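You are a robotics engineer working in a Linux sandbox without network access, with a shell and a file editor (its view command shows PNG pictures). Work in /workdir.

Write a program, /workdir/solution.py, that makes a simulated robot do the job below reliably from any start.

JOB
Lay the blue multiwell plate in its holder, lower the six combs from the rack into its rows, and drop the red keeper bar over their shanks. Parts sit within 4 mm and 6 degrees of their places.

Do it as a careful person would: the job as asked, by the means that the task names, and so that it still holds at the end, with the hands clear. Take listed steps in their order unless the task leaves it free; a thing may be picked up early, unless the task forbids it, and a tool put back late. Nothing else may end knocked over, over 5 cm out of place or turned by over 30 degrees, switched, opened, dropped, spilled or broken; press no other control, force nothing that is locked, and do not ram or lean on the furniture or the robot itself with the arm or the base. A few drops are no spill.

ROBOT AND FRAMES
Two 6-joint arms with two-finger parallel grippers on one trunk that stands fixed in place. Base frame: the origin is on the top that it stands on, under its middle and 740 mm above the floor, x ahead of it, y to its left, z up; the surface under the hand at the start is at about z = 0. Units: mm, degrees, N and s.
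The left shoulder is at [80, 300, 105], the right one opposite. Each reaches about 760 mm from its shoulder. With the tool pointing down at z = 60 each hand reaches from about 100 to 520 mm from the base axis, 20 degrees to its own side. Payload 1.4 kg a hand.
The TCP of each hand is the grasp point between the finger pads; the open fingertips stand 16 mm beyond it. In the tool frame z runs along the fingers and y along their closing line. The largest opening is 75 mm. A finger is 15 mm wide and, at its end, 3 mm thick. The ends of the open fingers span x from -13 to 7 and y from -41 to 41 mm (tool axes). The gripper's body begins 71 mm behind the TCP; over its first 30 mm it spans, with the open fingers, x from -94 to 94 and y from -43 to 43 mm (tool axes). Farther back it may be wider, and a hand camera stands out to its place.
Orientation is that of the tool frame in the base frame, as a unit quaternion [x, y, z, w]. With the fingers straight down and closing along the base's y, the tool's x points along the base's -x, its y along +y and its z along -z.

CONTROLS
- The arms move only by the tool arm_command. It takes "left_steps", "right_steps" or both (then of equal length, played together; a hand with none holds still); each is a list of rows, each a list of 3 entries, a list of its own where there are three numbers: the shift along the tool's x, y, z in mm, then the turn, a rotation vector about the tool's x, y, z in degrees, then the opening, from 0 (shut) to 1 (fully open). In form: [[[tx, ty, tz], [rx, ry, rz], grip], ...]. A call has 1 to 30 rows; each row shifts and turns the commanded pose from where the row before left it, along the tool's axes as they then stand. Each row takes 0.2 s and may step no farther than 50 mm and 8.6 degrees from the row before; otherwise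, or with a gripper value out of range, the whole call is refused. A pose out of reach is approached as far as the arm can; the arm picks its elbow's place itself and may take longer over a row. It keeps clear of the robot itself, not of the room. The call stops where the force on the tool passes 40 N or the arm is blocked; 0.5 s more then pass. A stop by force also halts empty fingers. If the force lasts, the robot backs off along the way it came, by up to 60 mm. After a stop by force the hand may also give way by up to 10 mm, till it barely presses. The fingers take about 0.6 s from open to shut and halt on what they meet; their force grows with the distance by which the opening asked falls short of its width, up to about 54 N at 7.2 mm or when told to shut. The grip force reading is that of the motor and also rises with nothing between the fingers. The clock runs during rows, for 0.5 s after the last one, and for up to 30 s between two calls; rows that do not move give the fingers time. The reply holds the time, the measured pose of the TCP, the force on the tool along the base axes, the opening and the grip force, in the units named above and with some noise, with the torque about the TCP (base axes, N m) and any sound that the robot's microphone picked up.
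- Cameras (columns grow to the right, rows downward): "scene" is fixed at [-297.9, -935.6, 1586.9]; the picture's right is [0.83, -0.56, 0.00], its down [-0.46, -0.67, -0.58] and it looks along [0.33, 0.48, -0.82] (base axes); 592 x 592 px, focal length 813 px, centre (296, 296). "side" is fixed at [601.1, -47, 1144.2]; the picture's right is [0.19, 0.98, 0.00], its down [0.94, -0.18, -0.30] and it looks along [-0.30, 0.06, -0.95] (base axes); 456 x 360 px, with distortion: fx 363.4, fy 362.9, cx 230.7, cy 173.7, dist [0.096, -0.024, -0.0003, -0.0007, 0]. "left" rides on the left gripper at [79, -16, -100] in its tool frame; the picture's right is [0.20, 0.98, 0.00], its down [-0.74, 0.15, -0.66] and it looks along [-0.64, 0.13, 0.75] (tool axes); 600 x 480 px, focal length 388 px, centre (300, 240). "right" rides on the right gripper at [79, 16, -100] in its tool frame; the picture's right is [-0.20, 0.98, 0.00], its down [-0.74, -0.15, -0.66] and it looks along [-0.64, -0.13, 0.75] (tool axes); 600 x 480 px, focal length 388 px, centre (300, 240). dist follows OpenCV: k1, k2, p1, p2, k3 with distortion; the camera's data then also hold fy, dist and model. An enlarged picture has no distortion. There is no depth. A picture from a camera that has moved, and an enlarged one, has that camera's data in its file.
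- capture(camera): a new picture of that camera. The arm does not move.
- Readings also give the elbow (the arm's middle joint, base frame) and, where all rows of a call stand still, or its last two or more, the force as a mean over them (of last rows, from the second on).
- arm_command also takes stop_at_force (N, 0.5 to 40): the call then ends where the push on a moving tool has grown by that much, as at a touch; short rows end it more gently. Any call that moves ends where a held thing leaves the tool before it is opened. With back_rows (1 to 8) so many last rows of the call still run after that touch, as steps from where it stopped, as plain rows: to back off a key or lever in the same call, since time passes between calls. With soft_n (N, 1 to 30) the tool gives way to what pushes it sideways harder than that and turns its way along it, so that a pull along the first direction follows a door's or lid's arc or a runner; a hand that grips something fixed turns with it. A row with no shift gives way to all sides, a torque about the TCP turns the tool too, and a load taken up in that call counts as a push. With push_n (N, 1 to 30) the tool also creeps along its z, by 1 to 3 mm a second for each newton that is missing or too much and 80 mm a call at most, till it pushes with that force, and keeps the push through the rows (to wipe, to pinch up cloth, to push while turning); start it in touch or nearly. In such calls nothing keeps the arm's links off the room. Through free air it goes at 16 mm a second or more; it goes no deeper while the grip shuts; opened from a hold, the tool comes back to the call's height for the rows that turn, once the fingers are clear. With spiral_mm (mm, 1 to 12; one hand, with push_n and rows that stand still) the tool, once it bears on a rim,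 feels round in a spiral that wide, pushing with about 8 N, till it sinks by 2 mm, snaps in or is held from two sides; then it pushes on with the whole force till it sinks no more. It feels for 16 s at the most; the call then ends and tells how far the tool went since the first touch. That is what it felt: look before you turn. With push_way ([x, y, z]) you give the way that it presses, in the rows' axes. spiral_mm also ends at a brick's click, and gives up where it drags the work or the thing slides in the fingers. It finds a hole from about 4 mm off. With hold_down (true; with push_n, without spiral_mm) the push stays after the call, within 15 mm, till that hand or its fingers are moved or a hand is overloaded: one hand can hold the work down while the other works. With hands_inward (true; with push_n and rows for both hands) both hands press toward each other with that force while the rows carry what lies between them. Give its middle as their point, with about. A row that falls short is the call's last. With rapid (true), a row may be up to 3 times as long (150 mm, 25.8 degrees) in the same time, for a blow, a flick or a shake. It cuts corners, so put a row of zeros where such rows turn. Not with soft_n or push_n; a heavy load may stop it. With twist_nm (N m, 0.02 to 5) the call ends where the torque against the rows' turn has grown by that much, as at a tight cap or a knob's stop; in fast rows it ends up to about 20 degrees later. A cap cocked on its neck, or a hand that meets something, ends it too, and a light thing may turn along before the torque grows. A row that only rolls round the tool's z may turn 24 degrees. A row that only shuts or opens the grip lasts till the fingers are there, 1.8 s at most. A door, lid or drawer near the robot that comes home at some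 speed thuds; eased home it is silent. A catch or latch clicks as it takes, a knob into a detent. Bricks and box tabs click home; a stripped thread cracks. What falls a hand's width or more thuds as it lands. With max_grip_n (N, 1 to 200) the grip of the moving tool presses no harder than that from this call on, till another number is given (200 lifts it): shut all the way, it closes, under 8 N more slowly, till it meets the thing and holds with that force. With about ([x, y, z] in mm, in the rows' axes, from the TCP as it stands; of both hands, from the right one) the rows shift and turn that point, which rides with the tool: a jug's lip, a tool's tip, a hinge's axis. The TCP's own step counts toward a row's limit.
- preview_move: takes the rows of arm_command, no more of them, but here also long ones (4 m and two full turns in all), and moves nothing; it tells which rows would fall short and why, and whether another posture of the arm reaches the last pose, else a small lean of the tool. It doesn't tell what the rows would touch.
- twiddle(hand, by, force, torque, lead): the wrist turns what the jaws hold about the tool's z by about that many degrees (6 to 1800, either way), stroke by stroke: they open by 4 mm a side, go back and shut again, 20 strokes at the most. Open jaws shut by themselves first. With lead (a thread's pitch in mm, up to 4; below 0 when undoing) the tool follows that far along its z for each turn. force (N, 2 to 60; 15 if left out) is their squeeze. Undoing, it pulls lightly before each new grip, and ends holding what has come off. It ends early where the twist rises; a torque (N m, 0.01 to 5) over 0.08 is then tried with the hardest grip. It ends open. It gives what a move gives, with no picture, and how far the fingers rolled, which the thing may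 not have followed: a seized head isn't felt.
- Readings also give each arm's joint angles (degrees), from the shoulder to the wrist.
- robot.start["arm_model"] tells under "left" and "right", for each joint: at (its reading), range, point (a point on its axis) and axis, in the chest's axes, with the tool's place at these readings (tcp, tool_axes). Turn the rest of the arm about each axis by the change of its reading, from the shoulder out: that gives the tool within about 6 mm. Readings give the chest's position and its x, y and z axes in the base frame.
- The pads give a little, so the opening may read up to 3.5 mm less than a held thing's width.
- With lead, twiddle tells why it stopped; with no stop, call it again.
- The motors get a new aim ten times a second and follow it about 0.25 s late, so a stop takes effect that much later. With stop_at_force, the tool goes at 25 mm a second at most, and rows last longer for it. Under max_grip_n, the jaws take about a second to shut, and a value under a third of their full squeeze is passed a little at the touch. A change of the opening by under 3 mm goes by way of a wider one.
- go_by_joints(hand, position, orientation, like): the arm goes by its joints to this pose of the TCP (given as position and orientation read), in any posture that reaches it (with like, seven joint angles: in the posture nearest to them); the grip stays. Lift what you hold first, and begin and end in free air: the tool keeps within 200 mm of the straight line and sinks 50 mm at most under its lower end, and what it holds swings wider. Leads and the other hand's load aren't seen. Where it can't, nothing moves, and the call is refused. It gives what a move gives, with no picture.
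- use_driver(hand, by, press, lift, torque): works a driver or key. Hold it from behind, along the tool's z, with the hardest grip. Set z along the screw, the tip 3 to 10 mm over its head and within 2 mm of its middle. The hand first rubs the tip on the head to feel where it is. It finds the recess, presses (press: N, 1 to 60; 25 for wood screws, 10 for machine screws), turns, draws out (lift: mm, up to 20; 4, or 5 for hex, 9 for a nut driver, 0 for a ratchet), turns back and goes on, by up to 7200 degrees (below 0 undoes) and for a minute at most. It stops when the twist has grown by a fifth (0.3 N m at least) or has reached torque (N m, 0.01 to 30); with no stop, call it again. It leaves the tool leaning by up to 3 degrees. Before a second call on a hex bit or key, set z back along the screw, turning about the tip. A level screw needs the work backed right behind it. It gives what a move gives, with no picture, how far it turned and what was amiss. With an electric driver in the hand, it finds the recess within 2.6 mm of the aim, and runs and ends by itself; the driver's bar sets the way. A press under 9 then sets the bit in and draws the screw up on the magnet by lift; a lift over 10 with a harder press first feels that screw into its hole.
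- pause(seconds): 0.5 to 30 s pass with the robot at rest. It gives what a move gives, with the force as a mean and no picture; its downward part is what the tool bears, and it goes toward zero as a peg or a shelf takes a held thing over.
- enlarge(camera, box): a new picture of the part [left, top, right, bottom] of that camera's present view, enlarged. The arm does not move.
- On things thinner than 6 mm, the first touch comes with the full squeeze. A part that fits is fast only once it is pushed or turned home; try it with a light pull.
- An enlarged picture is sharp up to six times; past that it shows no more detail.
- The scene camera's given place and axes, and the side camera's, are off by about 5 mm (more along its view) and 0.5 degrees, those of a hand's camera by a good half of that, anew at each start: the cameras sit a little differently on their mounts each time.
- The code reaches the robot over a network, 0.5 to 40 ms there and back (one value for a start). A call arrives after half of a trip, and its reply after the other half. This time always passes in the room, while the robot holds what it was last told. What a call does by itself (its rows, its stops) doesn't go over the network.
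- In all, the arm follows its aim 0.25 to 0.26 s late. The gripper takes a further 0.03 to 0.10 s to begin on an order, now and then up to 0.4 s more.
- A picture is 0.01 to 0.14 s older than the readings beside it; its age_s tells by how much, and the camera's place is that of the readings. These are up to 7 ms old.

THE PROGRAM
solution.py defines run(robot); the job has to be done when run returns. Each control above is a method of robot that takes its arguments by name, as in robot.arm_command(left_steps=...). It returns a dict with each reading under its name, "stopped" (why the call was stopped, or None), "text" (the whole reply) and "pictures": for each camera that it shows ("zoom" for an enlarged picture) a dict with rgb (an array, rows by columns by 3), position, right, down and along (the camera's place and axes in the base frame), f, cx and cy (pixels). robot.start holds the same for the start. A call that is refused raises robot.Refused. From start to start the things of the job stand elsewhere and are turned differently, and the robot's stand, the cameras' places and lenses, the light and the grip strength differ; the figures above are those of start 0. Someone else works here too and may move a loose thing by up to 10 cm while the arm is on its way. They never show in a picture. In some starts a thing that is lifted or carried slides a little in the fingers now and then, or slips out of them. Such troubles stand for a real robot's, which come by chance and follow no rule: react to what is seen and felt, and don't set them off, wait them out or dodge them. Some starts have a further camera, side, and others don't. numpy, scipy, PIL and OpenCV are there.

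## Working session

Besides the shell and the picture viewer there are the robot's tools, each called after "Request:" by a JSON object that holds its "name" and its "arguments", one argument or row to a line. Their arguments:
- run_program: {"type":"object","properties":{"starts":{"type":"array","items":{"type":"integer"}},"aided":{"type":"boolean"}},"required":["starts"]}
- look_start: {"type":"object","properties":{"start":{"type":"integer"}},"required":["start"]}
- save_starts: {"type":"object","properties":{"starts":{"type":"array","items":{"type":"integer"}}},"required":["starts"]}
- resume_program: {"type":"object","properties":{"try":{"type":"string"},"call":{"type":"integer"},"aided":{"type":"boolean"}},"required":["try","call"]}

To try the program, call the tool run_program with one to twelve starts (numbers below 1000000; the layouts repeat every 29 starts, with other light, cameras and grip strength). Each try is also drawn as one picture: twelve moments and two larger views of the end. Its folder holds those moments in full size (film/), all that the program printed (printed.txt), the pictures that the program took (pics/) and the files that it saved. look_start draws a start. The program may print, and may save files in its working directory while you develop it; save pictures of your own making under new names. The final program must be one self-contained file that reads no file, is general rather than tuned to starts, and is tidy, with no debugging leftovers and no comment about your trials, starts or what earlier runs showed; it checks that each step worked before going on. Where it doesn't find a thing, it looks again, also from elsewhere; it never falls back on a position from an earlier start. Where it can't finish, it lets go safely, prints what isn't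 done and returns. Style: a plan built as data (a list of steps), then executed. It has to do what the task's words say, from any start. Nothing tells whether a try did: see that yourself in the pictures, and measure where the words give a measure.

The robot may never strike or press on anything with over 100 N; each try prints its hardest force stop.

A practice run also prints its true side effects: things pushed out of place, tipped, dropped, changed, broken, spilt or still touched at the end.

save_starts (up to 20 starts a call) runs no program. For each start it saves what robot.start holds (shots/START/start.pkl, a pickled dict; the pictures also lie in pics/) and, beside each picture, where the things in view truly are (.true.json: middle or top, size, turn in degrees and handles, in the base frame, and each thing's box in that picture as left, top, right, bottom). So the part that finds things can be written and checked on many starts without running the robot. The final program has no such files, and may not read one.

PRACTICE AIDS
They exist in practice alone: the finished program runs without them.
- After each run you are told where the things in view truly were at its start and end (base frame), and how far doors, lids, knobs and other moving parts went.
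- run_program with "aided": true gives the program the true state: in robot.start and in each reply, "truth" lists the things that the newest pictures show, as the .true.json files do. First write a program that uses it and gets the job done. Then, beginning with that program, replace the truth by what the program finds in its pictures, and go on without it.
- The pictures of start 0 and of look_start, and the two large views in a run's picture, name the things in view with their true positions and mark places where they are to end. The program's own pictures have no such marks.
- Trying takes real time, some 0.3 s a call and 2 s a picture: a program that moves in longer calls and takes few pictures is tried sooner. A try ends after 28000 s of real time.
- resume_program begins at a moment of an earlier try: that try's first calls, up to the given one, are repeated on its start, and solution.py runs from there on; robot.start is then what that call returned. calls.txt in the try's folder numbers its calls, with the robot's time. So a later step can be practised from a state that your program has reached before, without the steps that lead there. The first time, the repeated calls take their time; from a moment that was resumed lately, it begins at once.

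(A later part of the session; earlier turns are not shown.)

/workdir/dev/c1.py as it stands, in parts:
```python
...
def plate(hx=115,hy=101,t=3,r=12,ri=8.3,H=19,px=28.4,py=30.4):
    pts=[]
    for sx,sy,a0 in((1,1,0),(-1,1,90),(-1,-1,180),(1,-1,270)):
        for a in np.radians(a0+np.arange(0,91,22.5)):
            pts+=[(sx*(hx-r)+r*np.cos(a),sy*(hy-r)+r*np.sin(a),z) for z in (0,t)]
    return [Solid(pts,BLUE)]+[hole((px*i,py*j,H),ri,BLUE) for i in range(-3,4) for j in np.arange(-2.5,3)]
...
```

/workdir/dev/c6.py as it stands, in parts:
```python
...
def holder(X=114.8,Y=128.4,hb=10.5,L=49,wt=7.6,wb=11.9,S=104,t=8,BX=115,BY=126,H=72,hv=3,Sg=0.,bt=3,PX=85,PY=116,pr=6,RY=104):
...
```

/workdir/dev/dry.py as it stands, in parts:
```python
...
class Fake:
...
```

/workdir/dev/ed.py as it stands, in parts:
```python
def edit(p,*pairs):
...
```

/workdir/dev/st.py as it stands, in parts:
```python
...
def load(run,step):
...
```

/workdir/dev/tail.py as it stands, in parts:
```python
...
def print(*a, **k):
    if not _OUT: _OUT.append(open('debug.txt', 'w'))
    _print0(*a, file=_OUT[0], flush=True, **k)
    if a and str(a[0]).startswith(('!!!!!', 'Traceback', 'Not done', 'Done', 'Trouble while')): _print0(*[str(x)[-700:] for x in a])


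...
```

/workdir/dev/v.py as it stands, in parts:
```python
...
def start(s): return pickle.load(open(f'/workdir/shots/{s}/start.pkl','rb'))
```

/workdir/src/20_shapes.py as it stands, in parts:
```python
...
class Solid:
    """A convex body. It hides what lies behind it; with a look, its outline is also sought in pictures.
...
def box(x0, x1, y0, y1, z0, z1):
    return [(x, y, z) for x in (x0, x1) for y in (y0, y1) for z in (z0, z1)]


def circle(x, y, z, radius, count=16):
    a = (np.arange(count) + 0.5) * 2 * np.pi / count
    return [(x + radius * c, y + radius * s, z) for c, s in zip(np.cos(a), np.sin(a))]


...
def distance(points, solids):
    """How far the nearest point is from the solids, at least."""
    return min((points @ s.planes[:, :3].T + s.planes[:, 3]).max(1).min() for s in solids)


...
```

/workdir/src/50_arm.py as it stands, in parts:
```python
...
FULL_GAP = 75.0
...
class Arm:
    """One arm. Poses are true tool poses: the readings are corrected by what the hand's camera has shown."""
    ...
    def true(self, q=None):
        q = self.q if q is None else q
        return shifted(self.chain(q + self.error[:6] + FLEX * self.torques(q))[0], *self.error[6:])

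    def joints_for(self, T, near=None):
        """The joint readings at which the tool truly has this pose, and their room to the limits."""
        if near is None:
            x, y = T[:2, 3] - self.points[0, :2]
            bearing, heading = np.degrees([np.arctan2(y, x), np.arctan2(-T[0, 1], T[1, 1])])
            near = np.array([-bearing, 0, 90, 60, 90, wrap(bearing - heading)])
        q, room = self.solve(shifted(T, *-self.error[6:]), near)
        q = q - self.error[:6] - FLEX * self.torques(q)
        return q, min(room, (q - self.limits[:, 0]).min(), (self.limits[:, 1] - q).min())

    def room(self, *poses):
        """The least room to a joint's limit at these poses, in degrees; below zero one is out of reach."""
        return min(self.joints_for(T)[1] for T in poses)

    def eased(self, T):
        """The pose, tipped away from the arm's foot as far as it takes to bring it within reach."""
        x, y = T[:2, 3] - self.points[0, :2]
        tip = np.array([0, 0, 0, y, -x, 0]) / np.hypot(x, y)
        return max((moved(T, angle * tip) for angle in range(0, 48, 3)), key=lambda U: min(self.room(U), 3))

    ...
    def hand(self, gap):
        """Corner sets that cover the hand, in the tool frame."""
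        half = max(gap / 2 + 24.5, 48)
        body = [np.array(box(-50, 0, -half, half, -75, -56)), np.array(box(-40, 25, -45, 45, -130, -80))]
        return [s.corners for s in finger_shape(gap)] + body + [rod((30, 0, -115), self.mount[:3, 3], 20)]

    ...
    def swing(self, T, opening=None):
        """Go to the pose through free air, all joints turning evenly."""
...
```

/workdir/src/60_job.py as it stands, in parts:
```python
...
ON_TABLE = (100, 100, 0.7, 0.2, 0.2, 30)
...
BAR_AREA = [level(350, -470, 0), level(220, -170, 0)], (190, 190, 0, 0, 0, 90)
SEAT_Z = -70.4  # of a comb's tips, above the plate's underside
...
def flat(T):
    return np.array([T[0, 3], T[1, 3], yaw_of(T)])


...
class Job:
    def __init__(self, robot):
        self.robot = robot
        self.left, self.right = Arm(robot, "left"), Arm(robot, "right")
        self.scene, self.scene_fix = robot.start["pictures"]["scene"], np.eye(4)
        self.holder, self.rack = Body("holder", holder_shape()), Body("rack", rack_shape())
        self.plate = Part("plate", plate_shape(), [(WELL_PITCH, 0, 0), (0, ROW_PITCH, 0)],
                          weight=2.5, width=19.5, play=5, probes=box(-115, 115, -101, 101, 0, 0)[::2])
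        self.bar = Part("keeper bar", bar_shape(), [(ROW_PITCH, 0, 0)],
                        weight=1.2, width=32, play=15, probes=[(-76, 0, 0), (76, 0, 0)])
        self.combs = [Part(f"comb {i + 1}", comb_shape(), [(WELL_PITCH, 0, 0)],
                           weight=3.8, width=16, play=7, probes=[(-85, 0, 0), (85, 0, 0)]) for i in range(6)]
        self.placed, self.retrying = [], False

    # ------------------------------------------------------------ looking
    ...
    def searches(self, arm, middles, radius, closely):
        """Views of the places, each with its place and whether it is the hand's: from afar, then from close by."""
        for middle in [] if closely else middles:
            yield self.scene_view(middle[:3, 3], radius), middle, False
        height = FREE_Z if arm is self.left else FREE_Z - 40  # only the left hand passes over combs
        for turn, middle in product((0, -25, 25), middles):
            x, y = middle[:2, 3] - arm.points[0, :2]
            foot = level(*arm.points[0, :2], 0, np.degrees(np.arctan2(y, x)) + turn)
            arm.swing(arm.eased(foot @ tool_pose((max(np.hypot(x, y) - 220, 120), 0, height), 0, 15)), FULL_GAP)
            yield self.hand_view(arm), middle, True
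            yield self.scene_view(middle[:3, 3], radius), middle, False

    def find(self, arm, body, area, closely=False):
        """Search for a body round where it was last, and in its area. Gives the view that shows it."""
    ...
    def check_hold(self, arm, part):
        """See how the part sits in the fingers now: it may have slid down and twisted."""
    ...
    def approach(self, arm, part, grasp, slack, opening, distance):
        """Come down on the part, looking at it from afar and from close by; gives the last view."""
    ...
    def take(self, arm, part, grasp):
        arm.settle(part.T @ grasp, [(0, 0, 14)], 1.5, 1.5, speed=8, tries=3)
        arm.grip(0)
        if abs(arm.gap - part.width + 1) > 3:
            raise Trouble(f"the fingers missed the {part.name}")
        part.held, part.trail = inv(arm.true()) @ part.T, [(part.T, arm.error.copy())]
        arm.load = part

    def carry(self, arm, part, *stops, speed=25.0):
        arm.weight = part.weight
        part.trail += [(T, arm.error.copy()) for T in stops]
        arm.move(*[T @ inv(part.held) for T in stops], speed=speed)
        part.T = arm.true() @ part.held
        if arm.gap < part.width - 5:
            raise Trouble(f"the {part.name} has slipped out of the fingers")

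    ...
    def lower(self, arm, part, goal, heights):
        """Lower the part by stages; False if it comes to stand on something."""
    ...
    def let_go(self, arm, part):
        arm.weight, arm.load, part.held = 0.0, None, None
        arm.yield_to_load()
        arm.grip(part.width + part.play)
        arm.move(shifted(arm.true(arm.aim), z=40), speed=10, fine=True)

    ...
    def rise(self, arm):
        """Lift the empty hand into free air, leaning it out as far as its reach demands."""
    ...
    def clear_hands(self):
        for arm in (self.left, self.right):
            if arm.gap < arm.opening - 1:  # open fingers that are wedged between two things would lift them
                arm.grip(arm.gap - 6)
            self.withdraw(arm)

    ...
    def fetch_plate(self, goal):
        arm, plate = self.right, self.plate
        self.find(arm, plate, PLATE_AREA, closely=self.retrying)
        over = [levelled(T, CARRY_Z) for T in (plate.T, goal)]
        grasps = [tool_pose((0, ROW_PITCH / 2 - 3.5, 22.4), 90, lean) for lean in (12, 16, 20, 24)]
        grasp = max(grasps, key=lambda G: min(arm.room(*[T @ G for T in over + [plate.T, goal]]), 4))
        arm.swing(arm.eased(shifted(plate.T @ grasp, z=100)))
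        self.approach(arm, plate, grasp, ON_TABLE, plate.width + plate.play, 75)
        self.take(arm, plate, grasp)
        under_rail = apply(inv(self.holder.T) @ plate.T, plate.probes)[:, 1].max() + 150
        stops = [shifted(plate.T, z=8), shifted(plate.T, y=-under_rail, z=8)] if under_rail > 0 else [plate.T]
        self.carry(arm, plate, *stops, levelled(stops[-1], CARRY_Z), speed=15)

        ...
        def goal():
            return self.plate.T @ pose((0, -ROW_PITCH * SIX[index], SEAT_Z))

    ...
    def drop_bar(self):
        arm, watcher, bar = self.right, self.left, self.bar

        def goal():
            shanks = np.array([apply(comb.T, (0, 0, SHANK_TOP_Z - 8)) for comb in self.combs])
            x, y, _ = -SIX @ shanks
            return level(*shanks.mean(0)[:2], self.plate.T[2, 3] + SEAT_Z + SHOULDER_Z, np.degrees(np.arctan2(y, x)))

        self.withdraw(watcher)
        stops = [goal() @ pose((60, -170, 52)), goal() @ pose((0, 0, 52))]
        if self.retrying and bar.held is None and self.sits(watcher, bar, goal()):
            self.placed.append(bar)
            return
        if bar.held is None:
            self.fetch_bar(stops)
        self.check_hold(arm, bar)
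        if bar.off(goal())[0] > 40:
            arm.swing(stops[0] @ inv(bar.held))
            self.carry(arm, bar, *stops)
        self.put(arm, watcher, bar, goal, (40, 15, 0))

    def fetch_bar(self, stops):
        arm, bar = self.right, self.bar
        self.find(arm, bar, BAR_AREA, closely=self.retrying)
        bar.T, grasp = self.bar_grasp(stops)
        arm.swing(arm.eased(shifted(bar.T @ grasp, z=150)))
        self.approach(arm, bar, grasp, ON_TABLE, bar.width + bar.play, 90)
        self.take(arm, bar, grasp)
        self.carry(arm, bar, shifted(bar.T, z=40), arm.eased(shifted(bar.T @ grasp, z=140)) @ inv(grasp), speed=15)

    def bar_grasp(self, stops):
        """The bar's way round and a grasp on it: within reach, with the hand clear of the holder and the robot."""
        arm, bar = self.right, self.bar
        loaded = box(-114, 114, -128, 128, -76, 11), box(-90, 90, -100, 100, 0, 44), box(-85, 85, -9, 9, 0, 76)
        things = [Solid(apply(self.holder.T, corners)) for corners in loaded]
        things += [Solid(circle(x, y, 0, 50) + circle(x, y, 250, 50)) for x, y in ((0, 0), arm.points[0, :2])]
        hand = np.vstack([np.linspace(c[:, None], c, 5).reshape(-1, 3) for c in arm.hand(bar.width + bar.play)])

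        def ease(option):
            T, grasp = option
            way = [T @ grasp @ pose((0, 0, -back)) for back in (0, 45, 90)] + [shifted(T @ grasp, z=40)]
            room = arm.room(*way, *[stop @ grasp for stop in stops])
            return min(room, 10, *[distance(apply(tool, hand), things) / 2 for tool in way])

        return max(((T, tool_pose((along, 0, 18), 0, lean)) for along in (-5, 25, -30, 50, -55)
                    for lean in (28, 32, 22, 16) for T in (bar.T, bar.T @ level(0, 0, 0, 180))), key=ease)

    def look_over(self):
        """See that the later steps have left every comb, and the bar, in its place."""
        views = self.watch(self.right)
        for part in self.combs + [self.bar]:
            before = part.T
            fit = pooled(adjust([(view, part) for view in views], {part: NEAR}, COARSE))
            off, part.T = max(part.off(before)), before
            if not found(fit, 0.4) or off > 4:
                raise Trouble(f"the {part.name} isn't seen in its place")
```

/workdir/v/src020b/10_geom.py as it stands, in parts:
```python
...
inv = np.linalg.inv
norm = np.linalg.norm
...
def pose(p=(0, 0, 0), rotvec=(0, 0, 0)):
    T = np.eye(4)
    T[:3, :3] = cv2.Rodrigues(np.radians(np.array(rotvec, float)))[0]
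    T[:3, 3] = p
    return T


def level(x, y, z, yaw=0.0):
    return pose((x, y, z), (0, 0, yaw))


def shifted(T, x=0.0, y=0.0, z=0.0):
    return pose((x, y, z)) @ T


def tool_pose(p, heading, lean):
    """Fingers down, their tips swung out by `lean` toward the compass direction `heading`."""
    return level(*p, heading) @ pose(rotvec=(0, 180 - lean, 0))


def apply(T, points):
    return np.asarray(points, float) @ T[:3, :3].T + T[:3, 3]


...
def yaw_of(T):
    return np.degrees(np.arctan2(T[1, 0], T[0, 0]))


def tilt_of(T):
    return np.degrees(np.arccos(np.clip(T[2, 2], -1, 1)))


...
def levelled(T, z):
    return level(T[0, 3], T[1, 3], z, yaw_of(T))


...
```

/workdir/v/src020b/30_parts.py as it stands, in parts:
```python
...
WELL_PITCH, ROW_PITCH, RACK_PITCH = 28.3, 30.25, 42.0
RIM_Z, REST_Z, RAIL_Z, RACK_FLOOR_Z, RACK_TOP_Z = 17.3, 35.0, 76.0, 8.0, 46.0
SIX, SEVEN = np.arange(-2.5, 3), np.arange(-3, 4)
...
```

View /tmp/t.png

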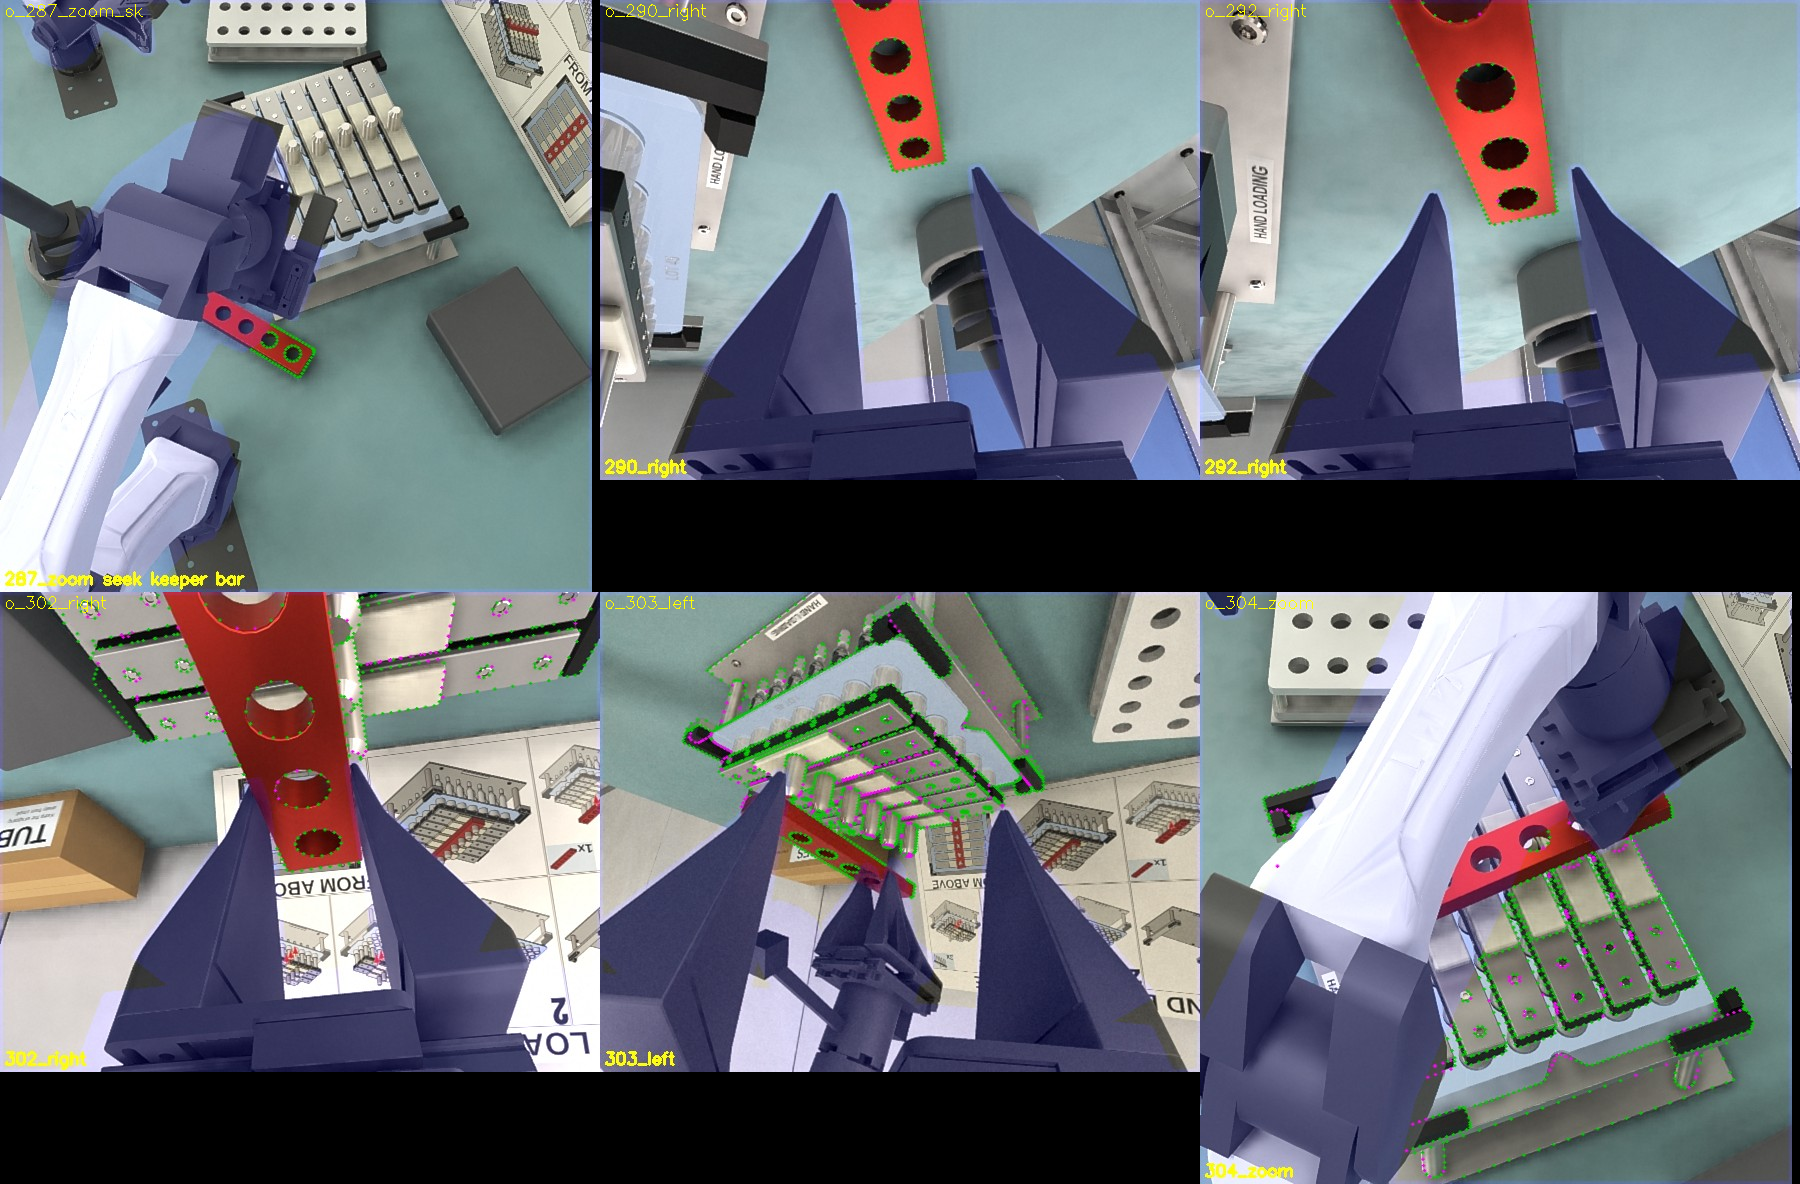

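```bash
cd /workdir; awk '/===== step 9/{f=1} f' runs/022_start24/debug.txt | grep -E "^[0-9]+ t=|keeper bar \[" | cut -c1-150 | uniq | head -60; echo; for r in runs/01[89]* runs/022*; do echo -n "$(basename $r): "; awk '/===== step 9/{f=1} f' $r/debug.txt | grep -E "^      keeper bar \[" | sed 's/.*tilt //' | sort -n | tail -1 | tr '\n' ' '; done
```

```text
272 t=387.8 l at [177.1 136.  227.5] miss [ 0.3 -1.4  1.5 -0.4 -0.4 -0.7] gap 75.0 F [0.8, -1.0, 0.1]  
275 t=396.7 r at [130.1 -97.5 168.8] miss [ 1.8  0.3  0.8 -0.  -0.3 -0.5] gap 74.5 F [0.6, -0.5, -0.4]  
276 t=398.1 r at [ 150.6 -123.   101.3] miss [ 1.2  1.  -0.1 -0.4 -0.1 -0.2] gap 47.5 F [-1.3, 0.5, -0.9]  
      keeper bar [154.5 -137.5 0.0 | 0.0 0.0 129.5] truth off [ 2.5 -0.5  0. ] yaw 0.5 tilt 0
278 t=400.7 r at [ 127.8 -101.8   43.1] miss [ 2.3  0.6  1.9  0.3 -0.   0.1] gap 47.5 F [0.6, 1.5, 1.2]  
279 t=401.6 r at [ 126.1 -102.6   41.4] miss [ 0.5 -0.2  0.2  0.1  0.2 -0.1] gap 47.5 F [0.2, -0.1, 0.5]  
      keeper bar [154.9 -137.3 -0.0 | -0.0 -0.0 129.6] truth off [ 2.9 -0.3 -0. ] yaw 0.6 tilt 0
281 t=403.2 r at [ 126.  -102.3   41.4] miss [ 0.1 -0.1  0.3 -0.1 -0.3 -0.3] gap 47.5 F [0.9, 0.0, 0.0]  
282 t=404.5 r at [122.3 -99.2  19.2] miss [-0.7 -0.4  1.2  0.2 -0.2 -0.4] gap 47.5 F [-0.7, -0.5, 0.4]  
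283 t=406.1 r at [122.7 -99.5  18.8] miss [-0.4 -0.7  0.8 -0.  -0.1 -0.4] gap 31.5 F [0.1, -0.2, 1.5]  
284 t=408.9 r at [121.7 -98.1 160.1] miss [-1.   1.3  1.2  0.2  0.1  0.2] gap 31.5 F [-0.4, -1.0, -2.4]  
      keeper bar [153.2 -135.5 140.2 | 0.4 -0.6 130.1] truth off [ 6.3 -0.5 -1.8] yaw 0.1 tilt 0
286 t=413.6 r at [ 424.7 -193.3  189.7] miss [-2.5 -0.3 -1.1 -0.1  0.1  0.4] gap 31.5 F [-1.4, -0.5, -3.1]  
287 t=416.1 r at [369.7 -25.8 192.5] miss [ 2.9 -2.6  1.7 -0.1 -0.1  0.2] gap 31.5 F [-1.1, -1.6, -3.4]  
      keeper bar [320.4 -26.2 173.1 | -0.2 -0.1 0.3] truth off [ 5.4 -3.2 -1.9] yaw 0.3 tilt 1
      keeper bar [323.2 -24.2 174.9 | 0.2 -0.2 -0.0] truth off [ 8.2 -1.2 -0.1] yaw -0.0 tilt 1
      keeper bar [323.2 -24.2 174.8 | 0.3 -0.2 -0.0] truth off [ 8.2 -1.2 -0.2] yaw -0.0 tilt 1
      keeper bar [323.2 -24.1 174.9 | 0.3 -0.2 -0.1] truth off [ 8.2 -1.2 -0.1] yaw -0.1 tilt 1
      keeper bar [327.6 -30.3 172.5 | -0.7 0.3 -0.1] truth off [12.7 -7.2 -2.5] yaw -0.1 tilt 1
      keeper bar [323.1 -24.2 174.7 | 0.4 -0.2 -0.0] truth off [ 8.1 -1.3 -0.3] yaw -0.0 tilt 1
291 t=421.6 r at [370.1 -25.1 177.9] miss [ 2.8 -1.6 -0.8 -0.4  0.1 -0.1] gap 31.5 F [0.0, -1.8, -3.9]  
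292 t=422.6 r at [369.  -24.5 178.2] miss [ 1.7 -1.  -0.4  0.   0.  -0. ] gap 31.5 F [1.9, 1.9, -0.7]  
293 t=423.5 r at [368.  -23.6 178.1] miss [ 0.7 -0.1 -0.5  0.   0.  -0. ] gap 31.5 F [1.2, 0.4, -0.6]  
      keeper bar [318.7 -23.6 158.6 | 0.2 -0.1 0.0] truth off [ 6.7 -0.6 -0.4] yaw 0.0 tilt 0
      keeper bar [319.5 -23.9 159.1 | 0.5 0.1 -0.1] truth off [ 7.5 -0.9  0.1] yaw -0.1 tilt 0
      keeper bar [319.5 -24.0 159.1 | -0.1 0.1 -0.1] truth off [ 7.5 -1.   0.1] yaw -0.1 tilt 0
      keeper bar [319.5 -24.0 159.1 | -0.0 0.1 -0.1] truth off [ 7.5 -1.   0.1] yaw -0.1 tilt 0
      keeper bar [323.5 -29.8 156.5 | -0.3 0.1 1.0] truth off [11.5 -6.8 -2.5] yaw 1.0 tilt 0
297 t=428.7 r at [367.3 -21.9 178.3] miss [-0.   1.7 -0.4  0.1  0.  -0.2] gap 31.5 F [1.4, 1.4, -0.6]  
298 t=429.7 r at [366.3 -23.5 178.5] miss [-1.   0.1 -0.2  0.1 -0.1  0.1] gap 31.5 F [1.5, 1.5, -0.8]  
      keeper bar [317.0 -23.6 158.9 | 0.3 -0.2 0.1] truth off [ 8.  -1.6 -0.1] yaw 0.1 tilt 0
      keeper bar [316.7 -23.4 159.1 | 0.3 -0.0 0.1] truth off [ 7.7 -1.4  0.1] yaw 0.1 tilt 0
      keeper bar [316.7 -23.3 159.1 | 0.2 -0.0 0.1] truth off [ 7.7 -1.4  0.1] yaw 0.1 tilt 0
      keeper bar [316.1 -23.1 159.3 | 0.5 0.2 -0.5] truth off [ 7.2 -1.1  0.3] yaw -0.5 tilt 0
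      keeper bar [316.7 -23.4 159.1 | 0.2 -0.0 0.1] truth off [ 7.7 -1.4  0.1] yaw 0.1 tilt 0
302 t=435.7 r at [366.8 -23.9 153.6] miss [-0.6 -0.3 -0.   0.4 -0.3 -0.1] gap 31.5 F [3.9, 3.1, 1.1]  
303 t=436.9 r at [366.1 -23.3 139.3] miss [-1.3  0.3  0.7  0.2 -0.3  0. ] gap 31.5 F [1.6, 2.1, 0.2]  
304 t=437.8 r at [366.3 -23.4 140.5] miss [-1.   0.2  2.9  0.6 -0.6  0.1] gap 31.5 F [-2.1, -0.9, -1.3]  
      keeper bar [317.2 -23.4 120.2 | 0.1 -0.3 0.0] truth off [ 8.1 -1.4  0.2] yaw 0.0 tilt 1
307 t=439.1 r at [365.9 -23.1 141. ] miss [-0.4  0.3  0.5  0.1 -0.2  0. ] gap 31.5 F [0.5, 0.3, 0.3]  
308 t=440.6 r at [364.9 -23.7 140.7] miss [-1.4 -0.3  0.2  0.  -0.1 -0.1] gap 47.5 F [1.8, 0.0, -0.2]  
309 t=442.4 r at [363.4 -24.1 183.4] miss [-2.9 -0.7  2.9  0.2 -0.4  0. ] gap 47.5 F [-0.1, 0.5, -0.2]  
      keeper bar [317.4 -23.5 119.6 | -0.1 0.1 0.1] truth off [ 8.4 -0.5 -0.4] yaw 0.1 tilt 0
312 t=443.7 l at [175.1 137.9 224.2] miss [-1.7  0.4 -1.8  0.3  0.1 -0.3] gap 75.0 F [-0.7, 0.2, -0.4]  
313 t=445.3 r at [362.9 -24.9 224.3] miss [-0.5 -0.8 -0.7 -0.3  0.5 -0.1] gap 47.5 F [-0.3, 0.6, 0.6]  
314 t=448.1 r at [ 176.  -181.9  225. ] miss [ 0.7  0.7 -1.   0.2 -0.2 -0.6] gap 74.5 F [0.5, 0.1, 0.8]  
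      keeper bar [317.3 -23.6 119.6 | -0.2 0.2 0.3] truth off [ 8.3 -0.5 -0.4] yaw 0.3 tilt 0

018_start36: 1 018_start45: 1 018_start58: 2 018_start59: 2 018_start60: 1 018_start62: 3 018_start63: 1 018_start64: 1 018_start65: 1 018_start66: 1 018_start68: 1 018_start69: 1 019_start70: 1 019_start71: 1 019_start73: 1 019_start74: 1 019_start76: 1 019_start77: 019_start87: 1 019_start88: 1 019_start89: 2 019_start90: 3 019_start91: 2 022_start22: 2 022_start24: 1 022_start38: 1 022_start43: 2 022_start51: 2 022_start53: 9 
```

```bash
cd /workdir/dev; OMP_NUM_THREADS=1 python - <<'E'
from dry import *
np.set_printoptions(suppress=True,precision=1,linewidth=200)
job=Job(Fake(start(0))); H=level(308,-22,76); job.holder.T=H; arm=job.right
B=level(152,-137,0,129); goal=level(308,-22,119.6)
stops=[goal@pose((60,-170,52)),goal@pose((0,0,52))]
loaded = box(-114, 114, -128, 128, -76, 11), box(-90, 90, -100, 100, 0, 44), box(-85, 85, -9, 9, 0, 76)
things = [Solid(apply(H, corners)) for corners in loaded]
things += [Solid(circle(x, y, 0, 50) + circle(x, y, 250, 50)) for x, y in ((0, 0), arm.points[0, :2])]
parts=[np.linspace(c[:, None], c, 9).reshape(-1, 3) for c in arm.hand(47)]
for along,lean in ((50,22),(50,28),(60,28),(65,28),(70,28),(65,32),(-5,8),(-5,0),(-55,32),(-70,32)):
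    G=tool_pose((along,0,18),0,lean);D=tool_pose((along,0,18),0,lean-along/5)
    way=[B@G@pose((0,0,-b)) for b in (0,45,90)]+[shifted(B@G,z=40)]
    print(along,lean,'room',np.round([arm.room(*way),arm.room(*[s@G for s in stops]),arm.room(*[s@D for s in stops])]))
    print(np.array([[min(distance(apply(t,p),[th]) for t in way) for p in parts] for th in things]).round()[[0,3]])
E
```

```text
50 22 room [21.  7. -8.]
[[ 23.  14.  64.  55.  18.   4.  10.]
 [ 93.  89.  83.  77.  77.  94. 156.]]
50 28 room [20. 14.  2.]
[[ 18.   8.  59.  48.  14.  -1.   7.]
 [ 95.  95.  85.  84.  84. 103. 165.]]
60 28 room [22. 14. -3.]
[[ 23.  13.  65.  52.  20.   4.  10.]
 [ 87.  86.  75.  74.  74.  93. 155.]]
65 28 room [23. 14. -6.]
[[ 26.  15.  68.  55.  20.   6.  11.]
 [ 82.  82.  70.  69.  69.  88. 150.]]
70 28 room [24. 14. -9.]
[[ 29.  18.  71.  58.  20.   8.  13.]
 [ 78.  78.  65.  64.  64.  84. 145.]]
65 32 room [22. 19.  1.]
[[ 22.  11.  64.  50.  17.   2.   9.]
 [ 84.  84.  72.  72.  74.  94. 156.]]
-5 8 room [15. -5. -4.]
[[  6.  -6.  45.  44.  -4.   7.  24.]
 [138. 124. 133. 117. 114. 127. 187.]]
-5 0 room [ 15. -14. -13.]
[[ 11.  -1.  54.  52.   2.  11.  27.]
 [137. 118. 131. 109. 106. 116. 173.]]
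-55 32 room [-2. 15. 21.]
[[ -1.  -3.  34.  34.  -2.  16.  77.]
 [196. 196. 191. 191. 192. 214. 275.]]
-70 32 room [-6. 13. 21.]
[[ 11.   9.  44.  44.   5.  20.  88.]
 [211. 211. 206. 206. 207. 229. 290.]]
```

```bash
cd /workdir; python - <<'E'
import json,glob
seen=set()
for f in sorted(glob.glob('shots/*/pics/*scene.true.json'),key=lambda f:int(f.split('/')[1])):
    t=json.load(open(f)); t=t if isinstance(t,list) else t.get('things',t)
    o={}
    for x in t:
        for k in ('rest','blue','keeper','holder'):
            if k in x['name']: o[k]=x
    if not seen: print(o, [x['name'] for x in t]); seen.add(1)
    print(f.split('/')[1],*[(k,[round(v) for v in o[k].get('middle',o[k].get('top'))[:2]],o[k].get('turn_deg',o[k].get('turn')),o[k].get('size') if k=='rest' else '') for k in ('rest','blue','keeper') if k in o])
E
```

```text
{'blue': {'name': 'blue multiwell plate', 'centre': [284.0, -337.0, 44.0], 'size': [230.0, 202.0, 19.0], 'yaw': -52.0, 'tilt': 0, 'foot_top_z': [34.0, 53.0], 'box': [292, 363, 418, 467]}, 'keeper': {'name': 'keeper bar', 'centre': [235.0, -504.0, 7.0], 'size': [32.0, 186.0, 14.0], 'yaw': 66.0, 'tilt': 0, 'foot_top_z': [0.0, 14.0], 'box': [338, 475, 430, 507]}, 'rest': {'name': 'rest block', 'centre': [284.0, -337.0, 17.0], 'size': [140.0, 120.0, 34.0], 'yaw': -52.0, 'tilt': 0, 'foot_top_z': [0.0, 34.0], 'box': [316, 382, 391, 450]}} ['blue multiwell plate', 'slim pipette comb', 'slim pipette comb', 'slim pipette comb', 'slim pipette comb', 'slim pipette comb', 'slim pipette comb', 'keeper bar', 'six-row rack', 'rest block', 'tube case', 'plate case', 'leaflet']Traceback (most recent call last):
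  File "<stdin>", line 10, in <module>
TypeError: 'NoneType' object is not subscriptable
```

```bash
cd /workdir; python - <<'E'
import json,glob
for f in sorted(glob.glob('shots/*/pics/*scene.true.json'),key=lambda f:int(f.split('/')[1])):
    t=json.load(open(f)); t=t if isinstance(t,list) else t.get('things',t)
    o={}
    for x in t:
        for k in ('rest','blue','keeper','tube case','plate case'):
            if k in x['name']: o[k]=x
    print(f.split('/')[1],*[f"{k} {[round(v) for v in o[k]['centre'][:2]]} {o[k]['yaw']:.0f} |" for k in ('rest','blue','keeper','tube case','plate case') if k in o])
E
```

```text
0 rest [284, -337] -52 | blue [284, -337] -52 | keeper [235, -504] 66 | tube case [638, -447] -89 | plate case [638, 403] -91 |
1 rest [405, -284] -77 | blue [405, -284] -77 | keeper [449, -497] -165 | tube case [638, -447] -89 | plate case [638, 403] -91 |
2 rest [297, -258] -110 | blue [297, -258] -110 | keeper [375, -457] 36 | tube case [638, -447] -89 | plate case [638, 403] -91 |
3 rest [348, -333] -101 | blue [348, -333] -101 | keeper [332, -527] -35 | tube case [588, -497] -88 | plate case [588, 353] -91 |
4 rest [330, -283] -94 | blue [330, -283] -94 | keeper [475, -382] -8 | tube case [638, -447] -89 | plate case [638, 403] -91 |
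5 rest [308, -291] -128 | blue [308, -291] -128 | keeper [321, -471] -86 | tube case [638, -447] -89 | plate case [638, 403] -91 |
6 rest [251, -346] -73 | blue [251, -346] -73 | keeper [289, -554] -155 | tube case [588, -497] -89 | plate case [588, 353] -91 |
7 rest [300, -374] -94 | blue [300, -374] -94 | keeper [329, -543] 103 | tube case [588, -497] -88 | plate case [588, 353] -91 |
8 rest [339, -284] -100 | blue [339, -284] -100 | keeper [445, -477] -41 | tube case [638, -447] -89 | plate case [638, 403] -91 |
10 rest [301, -364] -102 | blue [301, -364] -102 | keeper [333, -550] -48 | tube case [588, -497] -89 | plate case [588, 353] -92 |
11 rest [303, -363] -72 | blue [303, -363] -72 | keeper [444, -514] -85 | tube case [638, -447] -89 | plate case [638, 403] -92 |
12 rest [368, -399] -91 | blue [368, -399] -91 | keeper [368, -569] 75 | tube case [638, -497] -89 | plate case [638, 353] -91 |
13 rest [405, -350] -75 | blue [405, -350] -75 | keeper [228, -455] -174 | tube case [638, -497] -89 | plate case [638, 353] -91 |
15 rest [313, -296] -56 | blue [313, -296] -56 | keeper [317, -456] 90 | tube case [638, -447] -89 | plate case [638, 403] -92 |
16 rest [320, -317] -91 | blue [320, -317] -91 | keeper [228, -549] -156 | tube case [588, -497] -89 | plate case [588, 353] -92 |
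17 rest [276, -345] -120 | blue [276, -345] -120 | keeper [265, -549] -39 | tube case [588, -497] -88 | plate case [588, 353] -91 |
18 rest [362, -322] -107 | blue [362, -322] -107 | keeper [236, -561] 24 | tube case [588, -497] -89 | plate case [588, 353] -91 |
19 rest [310, -348] -86 | blue [310, -348] -86 | keeper [319, -509] -113 | tube case [638, -497] -88 | plate case [638, 353] -91 |
20 rest [333, -294] -86 | blue [333, -294] -86 | keeper [450, -513] 141 | tube case [638, -447] -89 | plate case [638, 403] -92 |
21 rest [353, -320] -109 | blue [353, -320] -109 | keeper [409, -505] 134 | tube case [588, -447] -89 | plate case [588, 403] -92 |
22 rest [279, -315] -111 | blue [279, -315] -111 | keeper [294, -563] -142 | tube case [588, -497] -89 | plate case [588, 353] -92 |
23 rest [311, -354] -106 | blue [311, -354] -106 | keeper [373, -485] -98 | tube case [588, -497] -88 | plate case [588, 353] -91 |
24 rest [419, -270] -82 | blue [419, -270] -82 | keeper [152, -137] -141 | tube case [638, -447] -89 | plate case [638, 403] -91 |
25 rest [317, -348] -64 | blue [317, -348] -64 | keeper [383, -549] -111 | tube case [588, -497] -89 | plate case [588, 353] -92 |
26 rest [303, -281] -72 | blue [303, -281] -72 | keeper [417, -428] -105 | tube case [638, -447] -89 | plate case [638, 403] -92 |
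27 rest [375, -332] -87 | blue [375, -332] -87 | keeper [332, -533] -139 | tube case [588, -497] -88 | plate case [588, 353] -91 |
28 rest [259, -392] -116 | blue [259, -392] -116 | keeper [320, -542] -88 | tube case [588, -497] -89 | plate case [588, 353] -92 |
```

```bash
cd /workdir; cp -r src v/src022; cd dev; python - <<'E'
from ed import edit
edit('60_job.py',
("        self.placed, self.retrying = [], False\n","        self.rest_block, self.placed, self.retrying = None, [], False\n"),
("        self.take(arm, plate, grasp)\n","        self.rest_block = self.rest_block or Solid(apply(plate.T, box(-70, 70, -60, 60, -REST_Z, 0)))\n        self.take(arm, plate, grasp)\n"),
("""            arm.swing(stops[0] @ inv(bar.held))
""","""            arm.swing(stops[0] @ inv(bar.held))
            self.check_hold(arm, bar)
"""),
(("    def fetch_bar(self, stops):","    def look_over(self):"),'''    def fetch_bar(self, stops):
        """Lift the bar by its middle. Where it lies too cramped for that, first move it to the open bench."""
        arm, bar = self.right, self.bar
        self.find(arm, bar, BAR_AREA, closely=self.retrying)
        if self.bar_grasp((-5,), stops)[0] < 5:
            spots = sorted((arm.outward(x, y) for x in range(200, 341, 20) for y in range(-540, -200, 20)),
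                           key=lambda T: norm(T[:2, 3] - bar.T[:2, 3]))
            things, outline = self.obstacles(), np.mgrid[-93:94:31, -16:17:32, 0:1].reshape(3, -1).T
            spot = max(spots, key=lambda T: min(distance(apply(T, outline), things), 60))
            self.lift_bar(*self.bar_grasp((-5, 25, -30, 50, -55), [spot, shifted(spot, z=140)])[1:])
            arm.swing(shifted(spot, z=140) @ inv(bar.held))
            self.check_hold(arm, bar)
            self.carry(arm, bar, shifted(spot, z=30))
            self.lower(arm, bar, spot, (0,))
            self.let_go(arm, bar)
            self.rise(arm)
            bar.T = levelled(bar.T, 0)
        self.lift_bar(*self.bar_grasp((-5, 25, -30), stops)[1:])

    def obstacles(self):
        """Solids that cover the loaded holder, the block that the plate lay on, and the robot's feet."""
        loaded = box(-114, 114, -128, 128, -76, 11), box(-90, 90, -100, 100, 0, 44), box(-85, 85, -9, 9, 0, 76)
        feet = [Solid(circle(x, y, 0, 50) + circle(x, y, 250, 50)) for x, y in ((0, 0), self.right.points[0, :2])]
        return [Solid(apply(self.holder.T, corners)) for corners in loaded] + [self.rest_block] + feet

    def bar_grasp(self, places, stops):
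        """The grasp, at one of the places along the bar, that has most room: that room, the bar's pose, the grasp."""
        arm, bar, things, options = self.right, self.bar, self.obstacles(), []
        hand = np.vstack([np.linspace(c[:, None], c, 5).reshape(-1, 3) for c in arm.hand(bar.width + bar.play)])
        for along, lean, turn in product(places, (28, 32, 22, 16, 8, 0), (0, 180)):
            T, grasp = bar.T @ level(0, 0, 0, turn), tool_pose((along, 0, 18), 0, lean)
            way = [T @ grasp @ pose((0, 0, -back)) for back in (0, 45, 90)] + [shifted(T @ grasp, z=40)]
            room = arm.room(*way, *[stop @ grasp for stop in stops])
            options.append((min(room, 10, *[distance(apply(tool, hand), things) / 2 for tool in way]), T, grasp))
        return max(options, key=lambda option: option[0])

    def lift_bar(self, T, grasp):
        arm, bar = self.right, self.bar
        bar.T = T
        arm.swing(arm.eased(shifted(bar.T @ grasp, z=150)))
        self.approach(arm, bar, grasp, ON_TABLE, bar.width + bar.play, 90)
        self.take(arm, bar, grasp)
        self.carry(arm, bar, shifted(bar.T, z=40), arm.eased(shifted(bar.T @ grasp, z=140)) @ inv(grasp), speed=15)

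'''),
("""            x, y = middle[:2, 3] - arm.points[0, :2]
            foot = level(*arm.points[0, :2], 0, np.degrees(np.arctan2(y, x)) + turn)
            arm.swing(arm.eased(foot @ tool_pose((max(np.hypot(x, y) - 220, 120), 0, height), 0, 15)), FULL_GAP)
""","""            foot = level(*arm.points[0, :2], 0, yaw_of(arm.outward(*middle[:2, 3])) + turn)
            reach = max(norm(middle[:2, 3] - foot[:2, 3]) - 220, 120)
            arm.swing(arm.eased(foot @ tool_pose((reach, 0, height), 0, 15)), FULL_GAP)
"""))
edit('50_arm.py',
('''    def eased(self, T):
        """The pose, tipped away from the arm's foot as far as it takes to bring it within reach."""
        x, y = T[:2, 3] - self.points[0, :2]
        tip = np.array([0, 0, 0, y, -x, 0]) / np.hypot(x, y)
''','''    def outward(self, x, y):
        """The level pose at this place on the bench whose x points away from the arm's foot."""
        return level(x, y, 0, np.degrees(np.arctan2(y - self.points[0, 1], x - self.points[0, 0])))

    def eased(self, T):
        """The pose, tipped away from the arm's foot as far as it takes to bring it within reach."""
        tip = np.r_[0, 0, 0, -self.outward(*T[:2, 3])[:3, 1]]
'''),
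('''            x, y = T[:2, 3] - self.points[0, :2]
            bearing, heading = np.degrees([np.arctan2(y, x), np.arctan2(-T[0, 1], T[1, 1])])
''','''            bearing, heading = yaw_of(self.outward(*T[:2, 3])), np.degrees(np.arctan2(-T[0, 1], T[1, 1]))
'''))
E
cat dry.py | head -50; cat tail.py | head -80
```

```text
"kinematic dry run with truth in place of perception"
from v import *
import sys
def world(s):
    ts=truth(s); g=lambda w:named(ts,w)[0]
    p=g('multiwell'); b=g('keeper'); r=g('six-row')
    c=g('tube case')['centre']
    return dict(plate=facing(level(*p['centre'][:2],REST_Z,p['yaw']),-90),bar=level(*b['centre'][:2],0,b['yaw']),rack=facing(level(*r['centre'][:2],0,r['yaw']),0),
                holder=level(c[0]-330,c[1]+425,RAIL_Z))
class Fake:
    def __init__(s,st): s.start=st
def send(self,commands,**k):
    self.command=commands[-1]; self.q=self.aim; self.rows=getattr(self,'rows',0)+len(commands)
    LOG.append((self.side,self.true()))
def grip(self,o): self.opening=o
Arm.send=send; Arm.grip=grip
SEED=int(sys.argv[1]) if len(sys.argv)>1 else 0
def dry(s,W,rnd):
    job=Job(Fake(start(s)))
    if SEED:
        for a in (job.left,job.right): a.error=rnd.normal(0,READING_ERROR)
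    class V: T=np.eye(4)
    job.survey.__func__.__globals__['adjust']=lambda *a:[Fit(0,0)]; job.hand_view=lambda arm: V(); job.calibrate=lambda *a:True; job.scene_view=lambda *a:V(); globals()['seek']=None; job.survey.__func__.__globals__['seek']=lambda *a:(None,Fit(0,0)); job.register=lambda *a,**k:True
    job.find=lambda arm,body,area,*a,**k: setattr(body,"T",facing(W[body.name.split()[-1]],yaw_of(area[0][0])))
    job.find_rack=lambda: job.set_rack(W['rack'])
    def measure(arm,watcher,part): part.T=arm.true()@part.held
    job.measure=measure; job.check_hold=lambda *a:None; job.sits=lambda w,p,g:setattr(p,'T',g) or True
    take0=job.take
    def take(arm,part,*a,**k): arm.gap=part.width-1; take0(arm,part,*a,**k)
    job.take=take
    route0=job.route; info=[]
    def route(comb,end,grasp,m):
        r=route0(comb,end,grasp,m)
        if m: return r
        info.append((comb.name[-1],len(r) if r else None,round(yaw_of(grasp@pose(rotvec=(0,180,0)))),round(180-tilt_of(grasp)))); return r
    job.route=route
    steps=[job.clear_hands,job.survey,job.lay_plate]+[lambda i=i:job.lower_comb(i) for i in range(6)]+[job.drop_bar,job.clear_hands]
    for i,st in enumerate(steps):
        try: st()
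        except Trouble as e: return f'step {i}: {e}',info
    return 'ok',info
if __name__=='__main__':
    from multiprocessing import Pool
    def one(s):
        global LOG; LOG=[]
        W=world(s); t=time.time(); rnd=np.random.default_rng(s+100*SEED)
        if SEED: W['bar']=level(*(W['bar'][:2,3]+rnd.uniform(-60,60,2)),0,rnd.uniform(0,180))
        r=dry(s,W,rnd)
        return f"{s} H{flat(W['holder']).round()[:2]} R{flat(W['rack']).round()} {r[0]} {' '.join(f'{a}:{b}/{c}/{d}' for a,b,c,d in r[1])} {time.time()-t:.0f}s"
    with Pool(2) as p:


# ================================================================ development harness
import pickle as _pk, time as _time, os as _os, traceback as _tb, glob as _glob
np.set_printoptions(suppress=True, precision=1, linewidth=200)
_LOG = []
_print0 = print
_OUT = []


def print(*a, **k):
    if not _OUT: _OUT.append(open('debug.txt', 'w'))
    _print0(*a, file=_OUT[0], flush=True, **k)
    if a and str(a[0]).startswith(('!!!!!', 'Traceback', 'Not done', 'Done', 'Trouble while')): _print0(*[str(x)[-700:] for x in a])


_N = [0]
_TRUTH = {}


def _draw(view, bodies, label):
    im = view.rgb[:, :, ::-1].copy()
    im[view.free == 0, 0] = np.minimum(im[view.free == 0, 0].astype(int) + 40, 255)
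    for b in bodies:
        p, t, n, s = view.match(b, 2)
        if not len(p):
            continue
        px = view.project(apply(b.T, p))
        e = np.abs(((t - px) * n).sum(1))
        for q, ok in zip(px, (s > .2) & (e < 1.2)):
            cv2.circle(im, tuple(np.round(q * 8).astype(int).tolist()), 8, (0, 200, 0) if ok else (255, 0, 255), -1, cv2.LINE_AA, 3)
    cv2.putText(im, label, (4, im.shape[0] - 8), 0, .55, (0, 255, 255), 2)
    return im


def _fmt(T):
    r = turn_of(level(0, 0, 0, -yaw_of(T)) @ T)
    return f"[{T[0,3]:.1f} {T[1,3]:.1f} {T[2,3]:.1f} | {r[0]:.1f} {r[1]:.1f} {yaw_of(T):.1f}]"


class _Robot:
    def __init__(self, robot):
        self._r, self.start, self.Refused = robot, robot.start, robot.Refused

    def __getattr__(self, name):
        def call(**k):
            r = getattr(self._r, name)(**k)
            _N[0] += 1
            slim = {a: b for a, b in r.items() if a != 'pictures'}
            slim['pictures'] = {c: {a: b for a, b in p.items() if a != 'rgb'} for c, p in r['pictures'].items()}
            for c, p in r['pictures'].items():
                p['tag'] = f"{_N[0]:03d}_{c}"
            _LOG.append(dict(n=_N[0], name=name, args=k, reply=slim))
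            if r.get('truth'):
                _TRUTH['now'] = r['truth']
            return r
        return call


_adjust0, _seek0, _send0, _learn0 = adjust, seek, Arm.send, Arm.learn
_DEPTH = [0]


def adjust(sights, slack, *a, **k):
    before = {i: i.T for i in slack}
    fits = _adjust0(sights, slack, *a, **k)
    if not _DEPTH[0] and sights[0][1].name == 'fingers':
        print(f'{fits[0].share:.2f}', end=' ')
    elif not _DEPTH[0]:
        for v in dict.fromkeys(v for v, _ in sights):
            tag = v.picture.get('tag', 'start')
            bs = [b for w, b in sights if w is v]
            if bs[0].name in ('fingers', 'stray comb'):
                tag += 'F'
            cv2.imwrite(f'o_{tag}.jpg', _draw(v, bs, tag), [1, 90])
            print(f'   fit {tag}:', ', '.join(f'{b.name} {f.hits}/{f.share:.2f}' for (w, b), f in zip(sights, fits) if w is v),
                  '| cam', between(before[v], v.T) if v in slack else '')
        for b in slack:
            if isinstance(b, Body) and np.abs(between(before[b], b.T)).max() > 0.15:
                t = [x for x in _TRUTH.get('now', []) if b.name.split()[0] in x['name'] and 'case' not in x['name']]
```

```bash
cd /workdir/dev; cat > b1.py <<'E'
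"dry run of the bar step for random bar places, with clearances along the whole path"
from dry import *
import dry
np.set_printoptions(suppress=True,precision=1,linewidth=200)
def send(self,commands,**k):
    self.command=commands[-1]; self.q=self.aim
    if self.side=='right': PATH.extend((T,self.load is not None and self.load.held,self.opening) for T in commands)
Arm.send=send
def case(i):
    global PATH; rnd=np.random.default_rng(i); PATH=[]
    H=level(rnd.choice([258,308]),rnd.choice([-22,-72]),76)
    R=level(rnd.uniform(250,420),H[1,3]-rnd.uniform(240,330),35,rnd.uniform(-128,-52))
    if i==0: H,R=level(308,-22,76),level(419,-270,35,-82)
    loaded=box(-114,114,-128,128,-76,11),box(-90,90,-100,100,0,44),box(-85,85,-9,9,0,76)
    block=Solid(apply(R,box(-70,70,-60,60,-35,0)))
    things=[Solid(apply(H,c)) for c in loaded]+[block]; robot=[Solid(circle(x,y,0,45)+circle(x,y,200,45)) for x,y in((0,0),(60,-300))]
    pts=np.mgrid[-93:94:15.5,-16:17:16,0:15:14].reshape(3,-1).T
    while True:
        B=level(rnd.uniform(130,480),rnd.uniform(-600,-100),0,rnd.uniform(0,180)) if i%2 else level(rnd.uniform(130,260),rnd.uniform(-300,-100),0,rnd.uniform(0,180))
        if i==0: B=level(152,-137,0,129); break
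        if distance(apply(B,pts),things+robot)>20 and norm(B[:2,3]-(60,-300))>150: break
    job=Job(Fake(start(0))); job.holder.T=H; job.plate.T=H@level(0,0,0,-90); job.rest_block=block
    for c,j in zip(job.combs,SIX): c.T=job.plate.T@pose((0,-ROW_PITCH*j,SEAT_Z))
    job.hand_view=lambda a:None; job.register=lambda *a:True; job.check_hold=lambda *a:None; job.find=lambda arm,body,*a,**k:setattr(body,'T',B)
    job.put=lambda *a:None; G=[]
    take0=job.take
    def take(arm,part,g): arm.gap=31; take0(arm,part,g); G.append(f"B{flat(part.T).round()} along {g[0,3]:.0f} lean {180-tilt_of(g):.0f}")
    job.take=take; job.clear_hands(); PATH.clear(); t=time.time()
    try: job.drop_bar(); r='ok'
    except Trouble as e: r=str(e)
    t=time.time()-t
    hand=np.vstack([np.linspace(c[:,None],c,5).reshape(-1,3) for c in job.right.hand(47)])
    dh=min([distance(apply(T,hand),things) for T,h,o in PATH]+[99]); dr=min([distance(apply(T,hand),robot) for T,h,o in PATH]+[99])
    db=min([distance(apply(T@h,pts),things) for T,h,o in PATH if h is not False and h is not None]+[99]); dbr=min([distance(apply(T@h,pts),robot) for T,h,o in PATH if h is not False and h is not None]+[99])
    return r=='ok' and min(dh,db,dr,dbr)>6,f"{i} H{H[:2,3]} R{flat(R).round()} {r} {' -> '.join(G)} hand {dh:.0f}/{dr:.0f} bar {db:.0f}/{dbr:.0f} {t:.0f}s",len(G)
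from multiprocessing import Pool
with Pool(2) as p: R=p.map(case,range(int(sys.argv[2])))
print(R[0][1]); print(sum(r[0] for r in R[::2]),sum(r[0] for r in R[1::2]),'of',len(R)//2,'two-stage',sum(r[2]>1 for r in R[::2]),sum(r[2]>1 for r in R[1::2]))
for ok,l,n in R:
    if not ok or n>1: print('  ' if ok else '!!',l)
E
time OMP_NUM_THREADS=1 python b1.py 0 120
```

```text
Still running in the background as job /tmp/bash_jobs.1000/9111ca2acea2 (pid 9842).
```

```bash
ps aux --sort=-%cpu | head -5; nproc
```

```text
USER       PID %CPU %MEM    VSZ   RSS TTY      STAT START   TIME COMMAND
root      4115  0.4  0.0      0     0 ?        I    Dec23   1:42 [kdamond.0]
2
```

```bash
kill -- -$(cat /tmp/bash_jobs.1000/9111ca2acea2/pid); cd /workdir/dev; time OMP_NUM_THREADS=1 timeout 300 python b1.py 0 6
```

```text
0 H[308. -22.] R[ 419. -270.  -82.] ok B[ 152. -137.  129.] along 50 lean 8 -> B[ 240. -400.  -29.] along 25 lean 22 hand 16/23 bar 9/56 3s
2 3 of 3 two-stage 3 2
   0 H[308. -22.] R[ 419. -270.  -82.] ok B[ 152. -137.  129.] along 50 lean 8 -> B[ 240. -400.  -29.] along 25 lean 22 hand 16/23 bar 9/56 3s
   1 H[258. -72.] R[ 412. -325.  -56.] ok B[ 239. -388.  -31.] along -5 lean 8 -> B[ 240. -400.  -29.] along 25 lean 22 hand 25/23 bar 22/62 3s
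!! 2 H[308. -22.] R[ 301. -335. -121.] ok B[ 135. -160.   82.] along -5 lean 0 -> B[ 200. -500.  -55.] along 25 lean 28 hand 5/12 bar 23/25 3s
   4 H[308. -72.] R[ 337. -400. -122.] ok B[ 139. -160.   95.] along 50 lean 8 -> B[ 200. -520.  -57.] along -5 lean 28 hand 10/32 bar 11/40 4s
   5 H[308. -72.] R[ 387. -358. -106.] ok B[ 146. -576.  180.] along -5 lean 8 -> B[ 200. -540.  -60.] along -5 lean 28 hand 26/48 bar 22/99 4s
real	0m13.459s
user	0m22.241s
sys	0m1.951s
```

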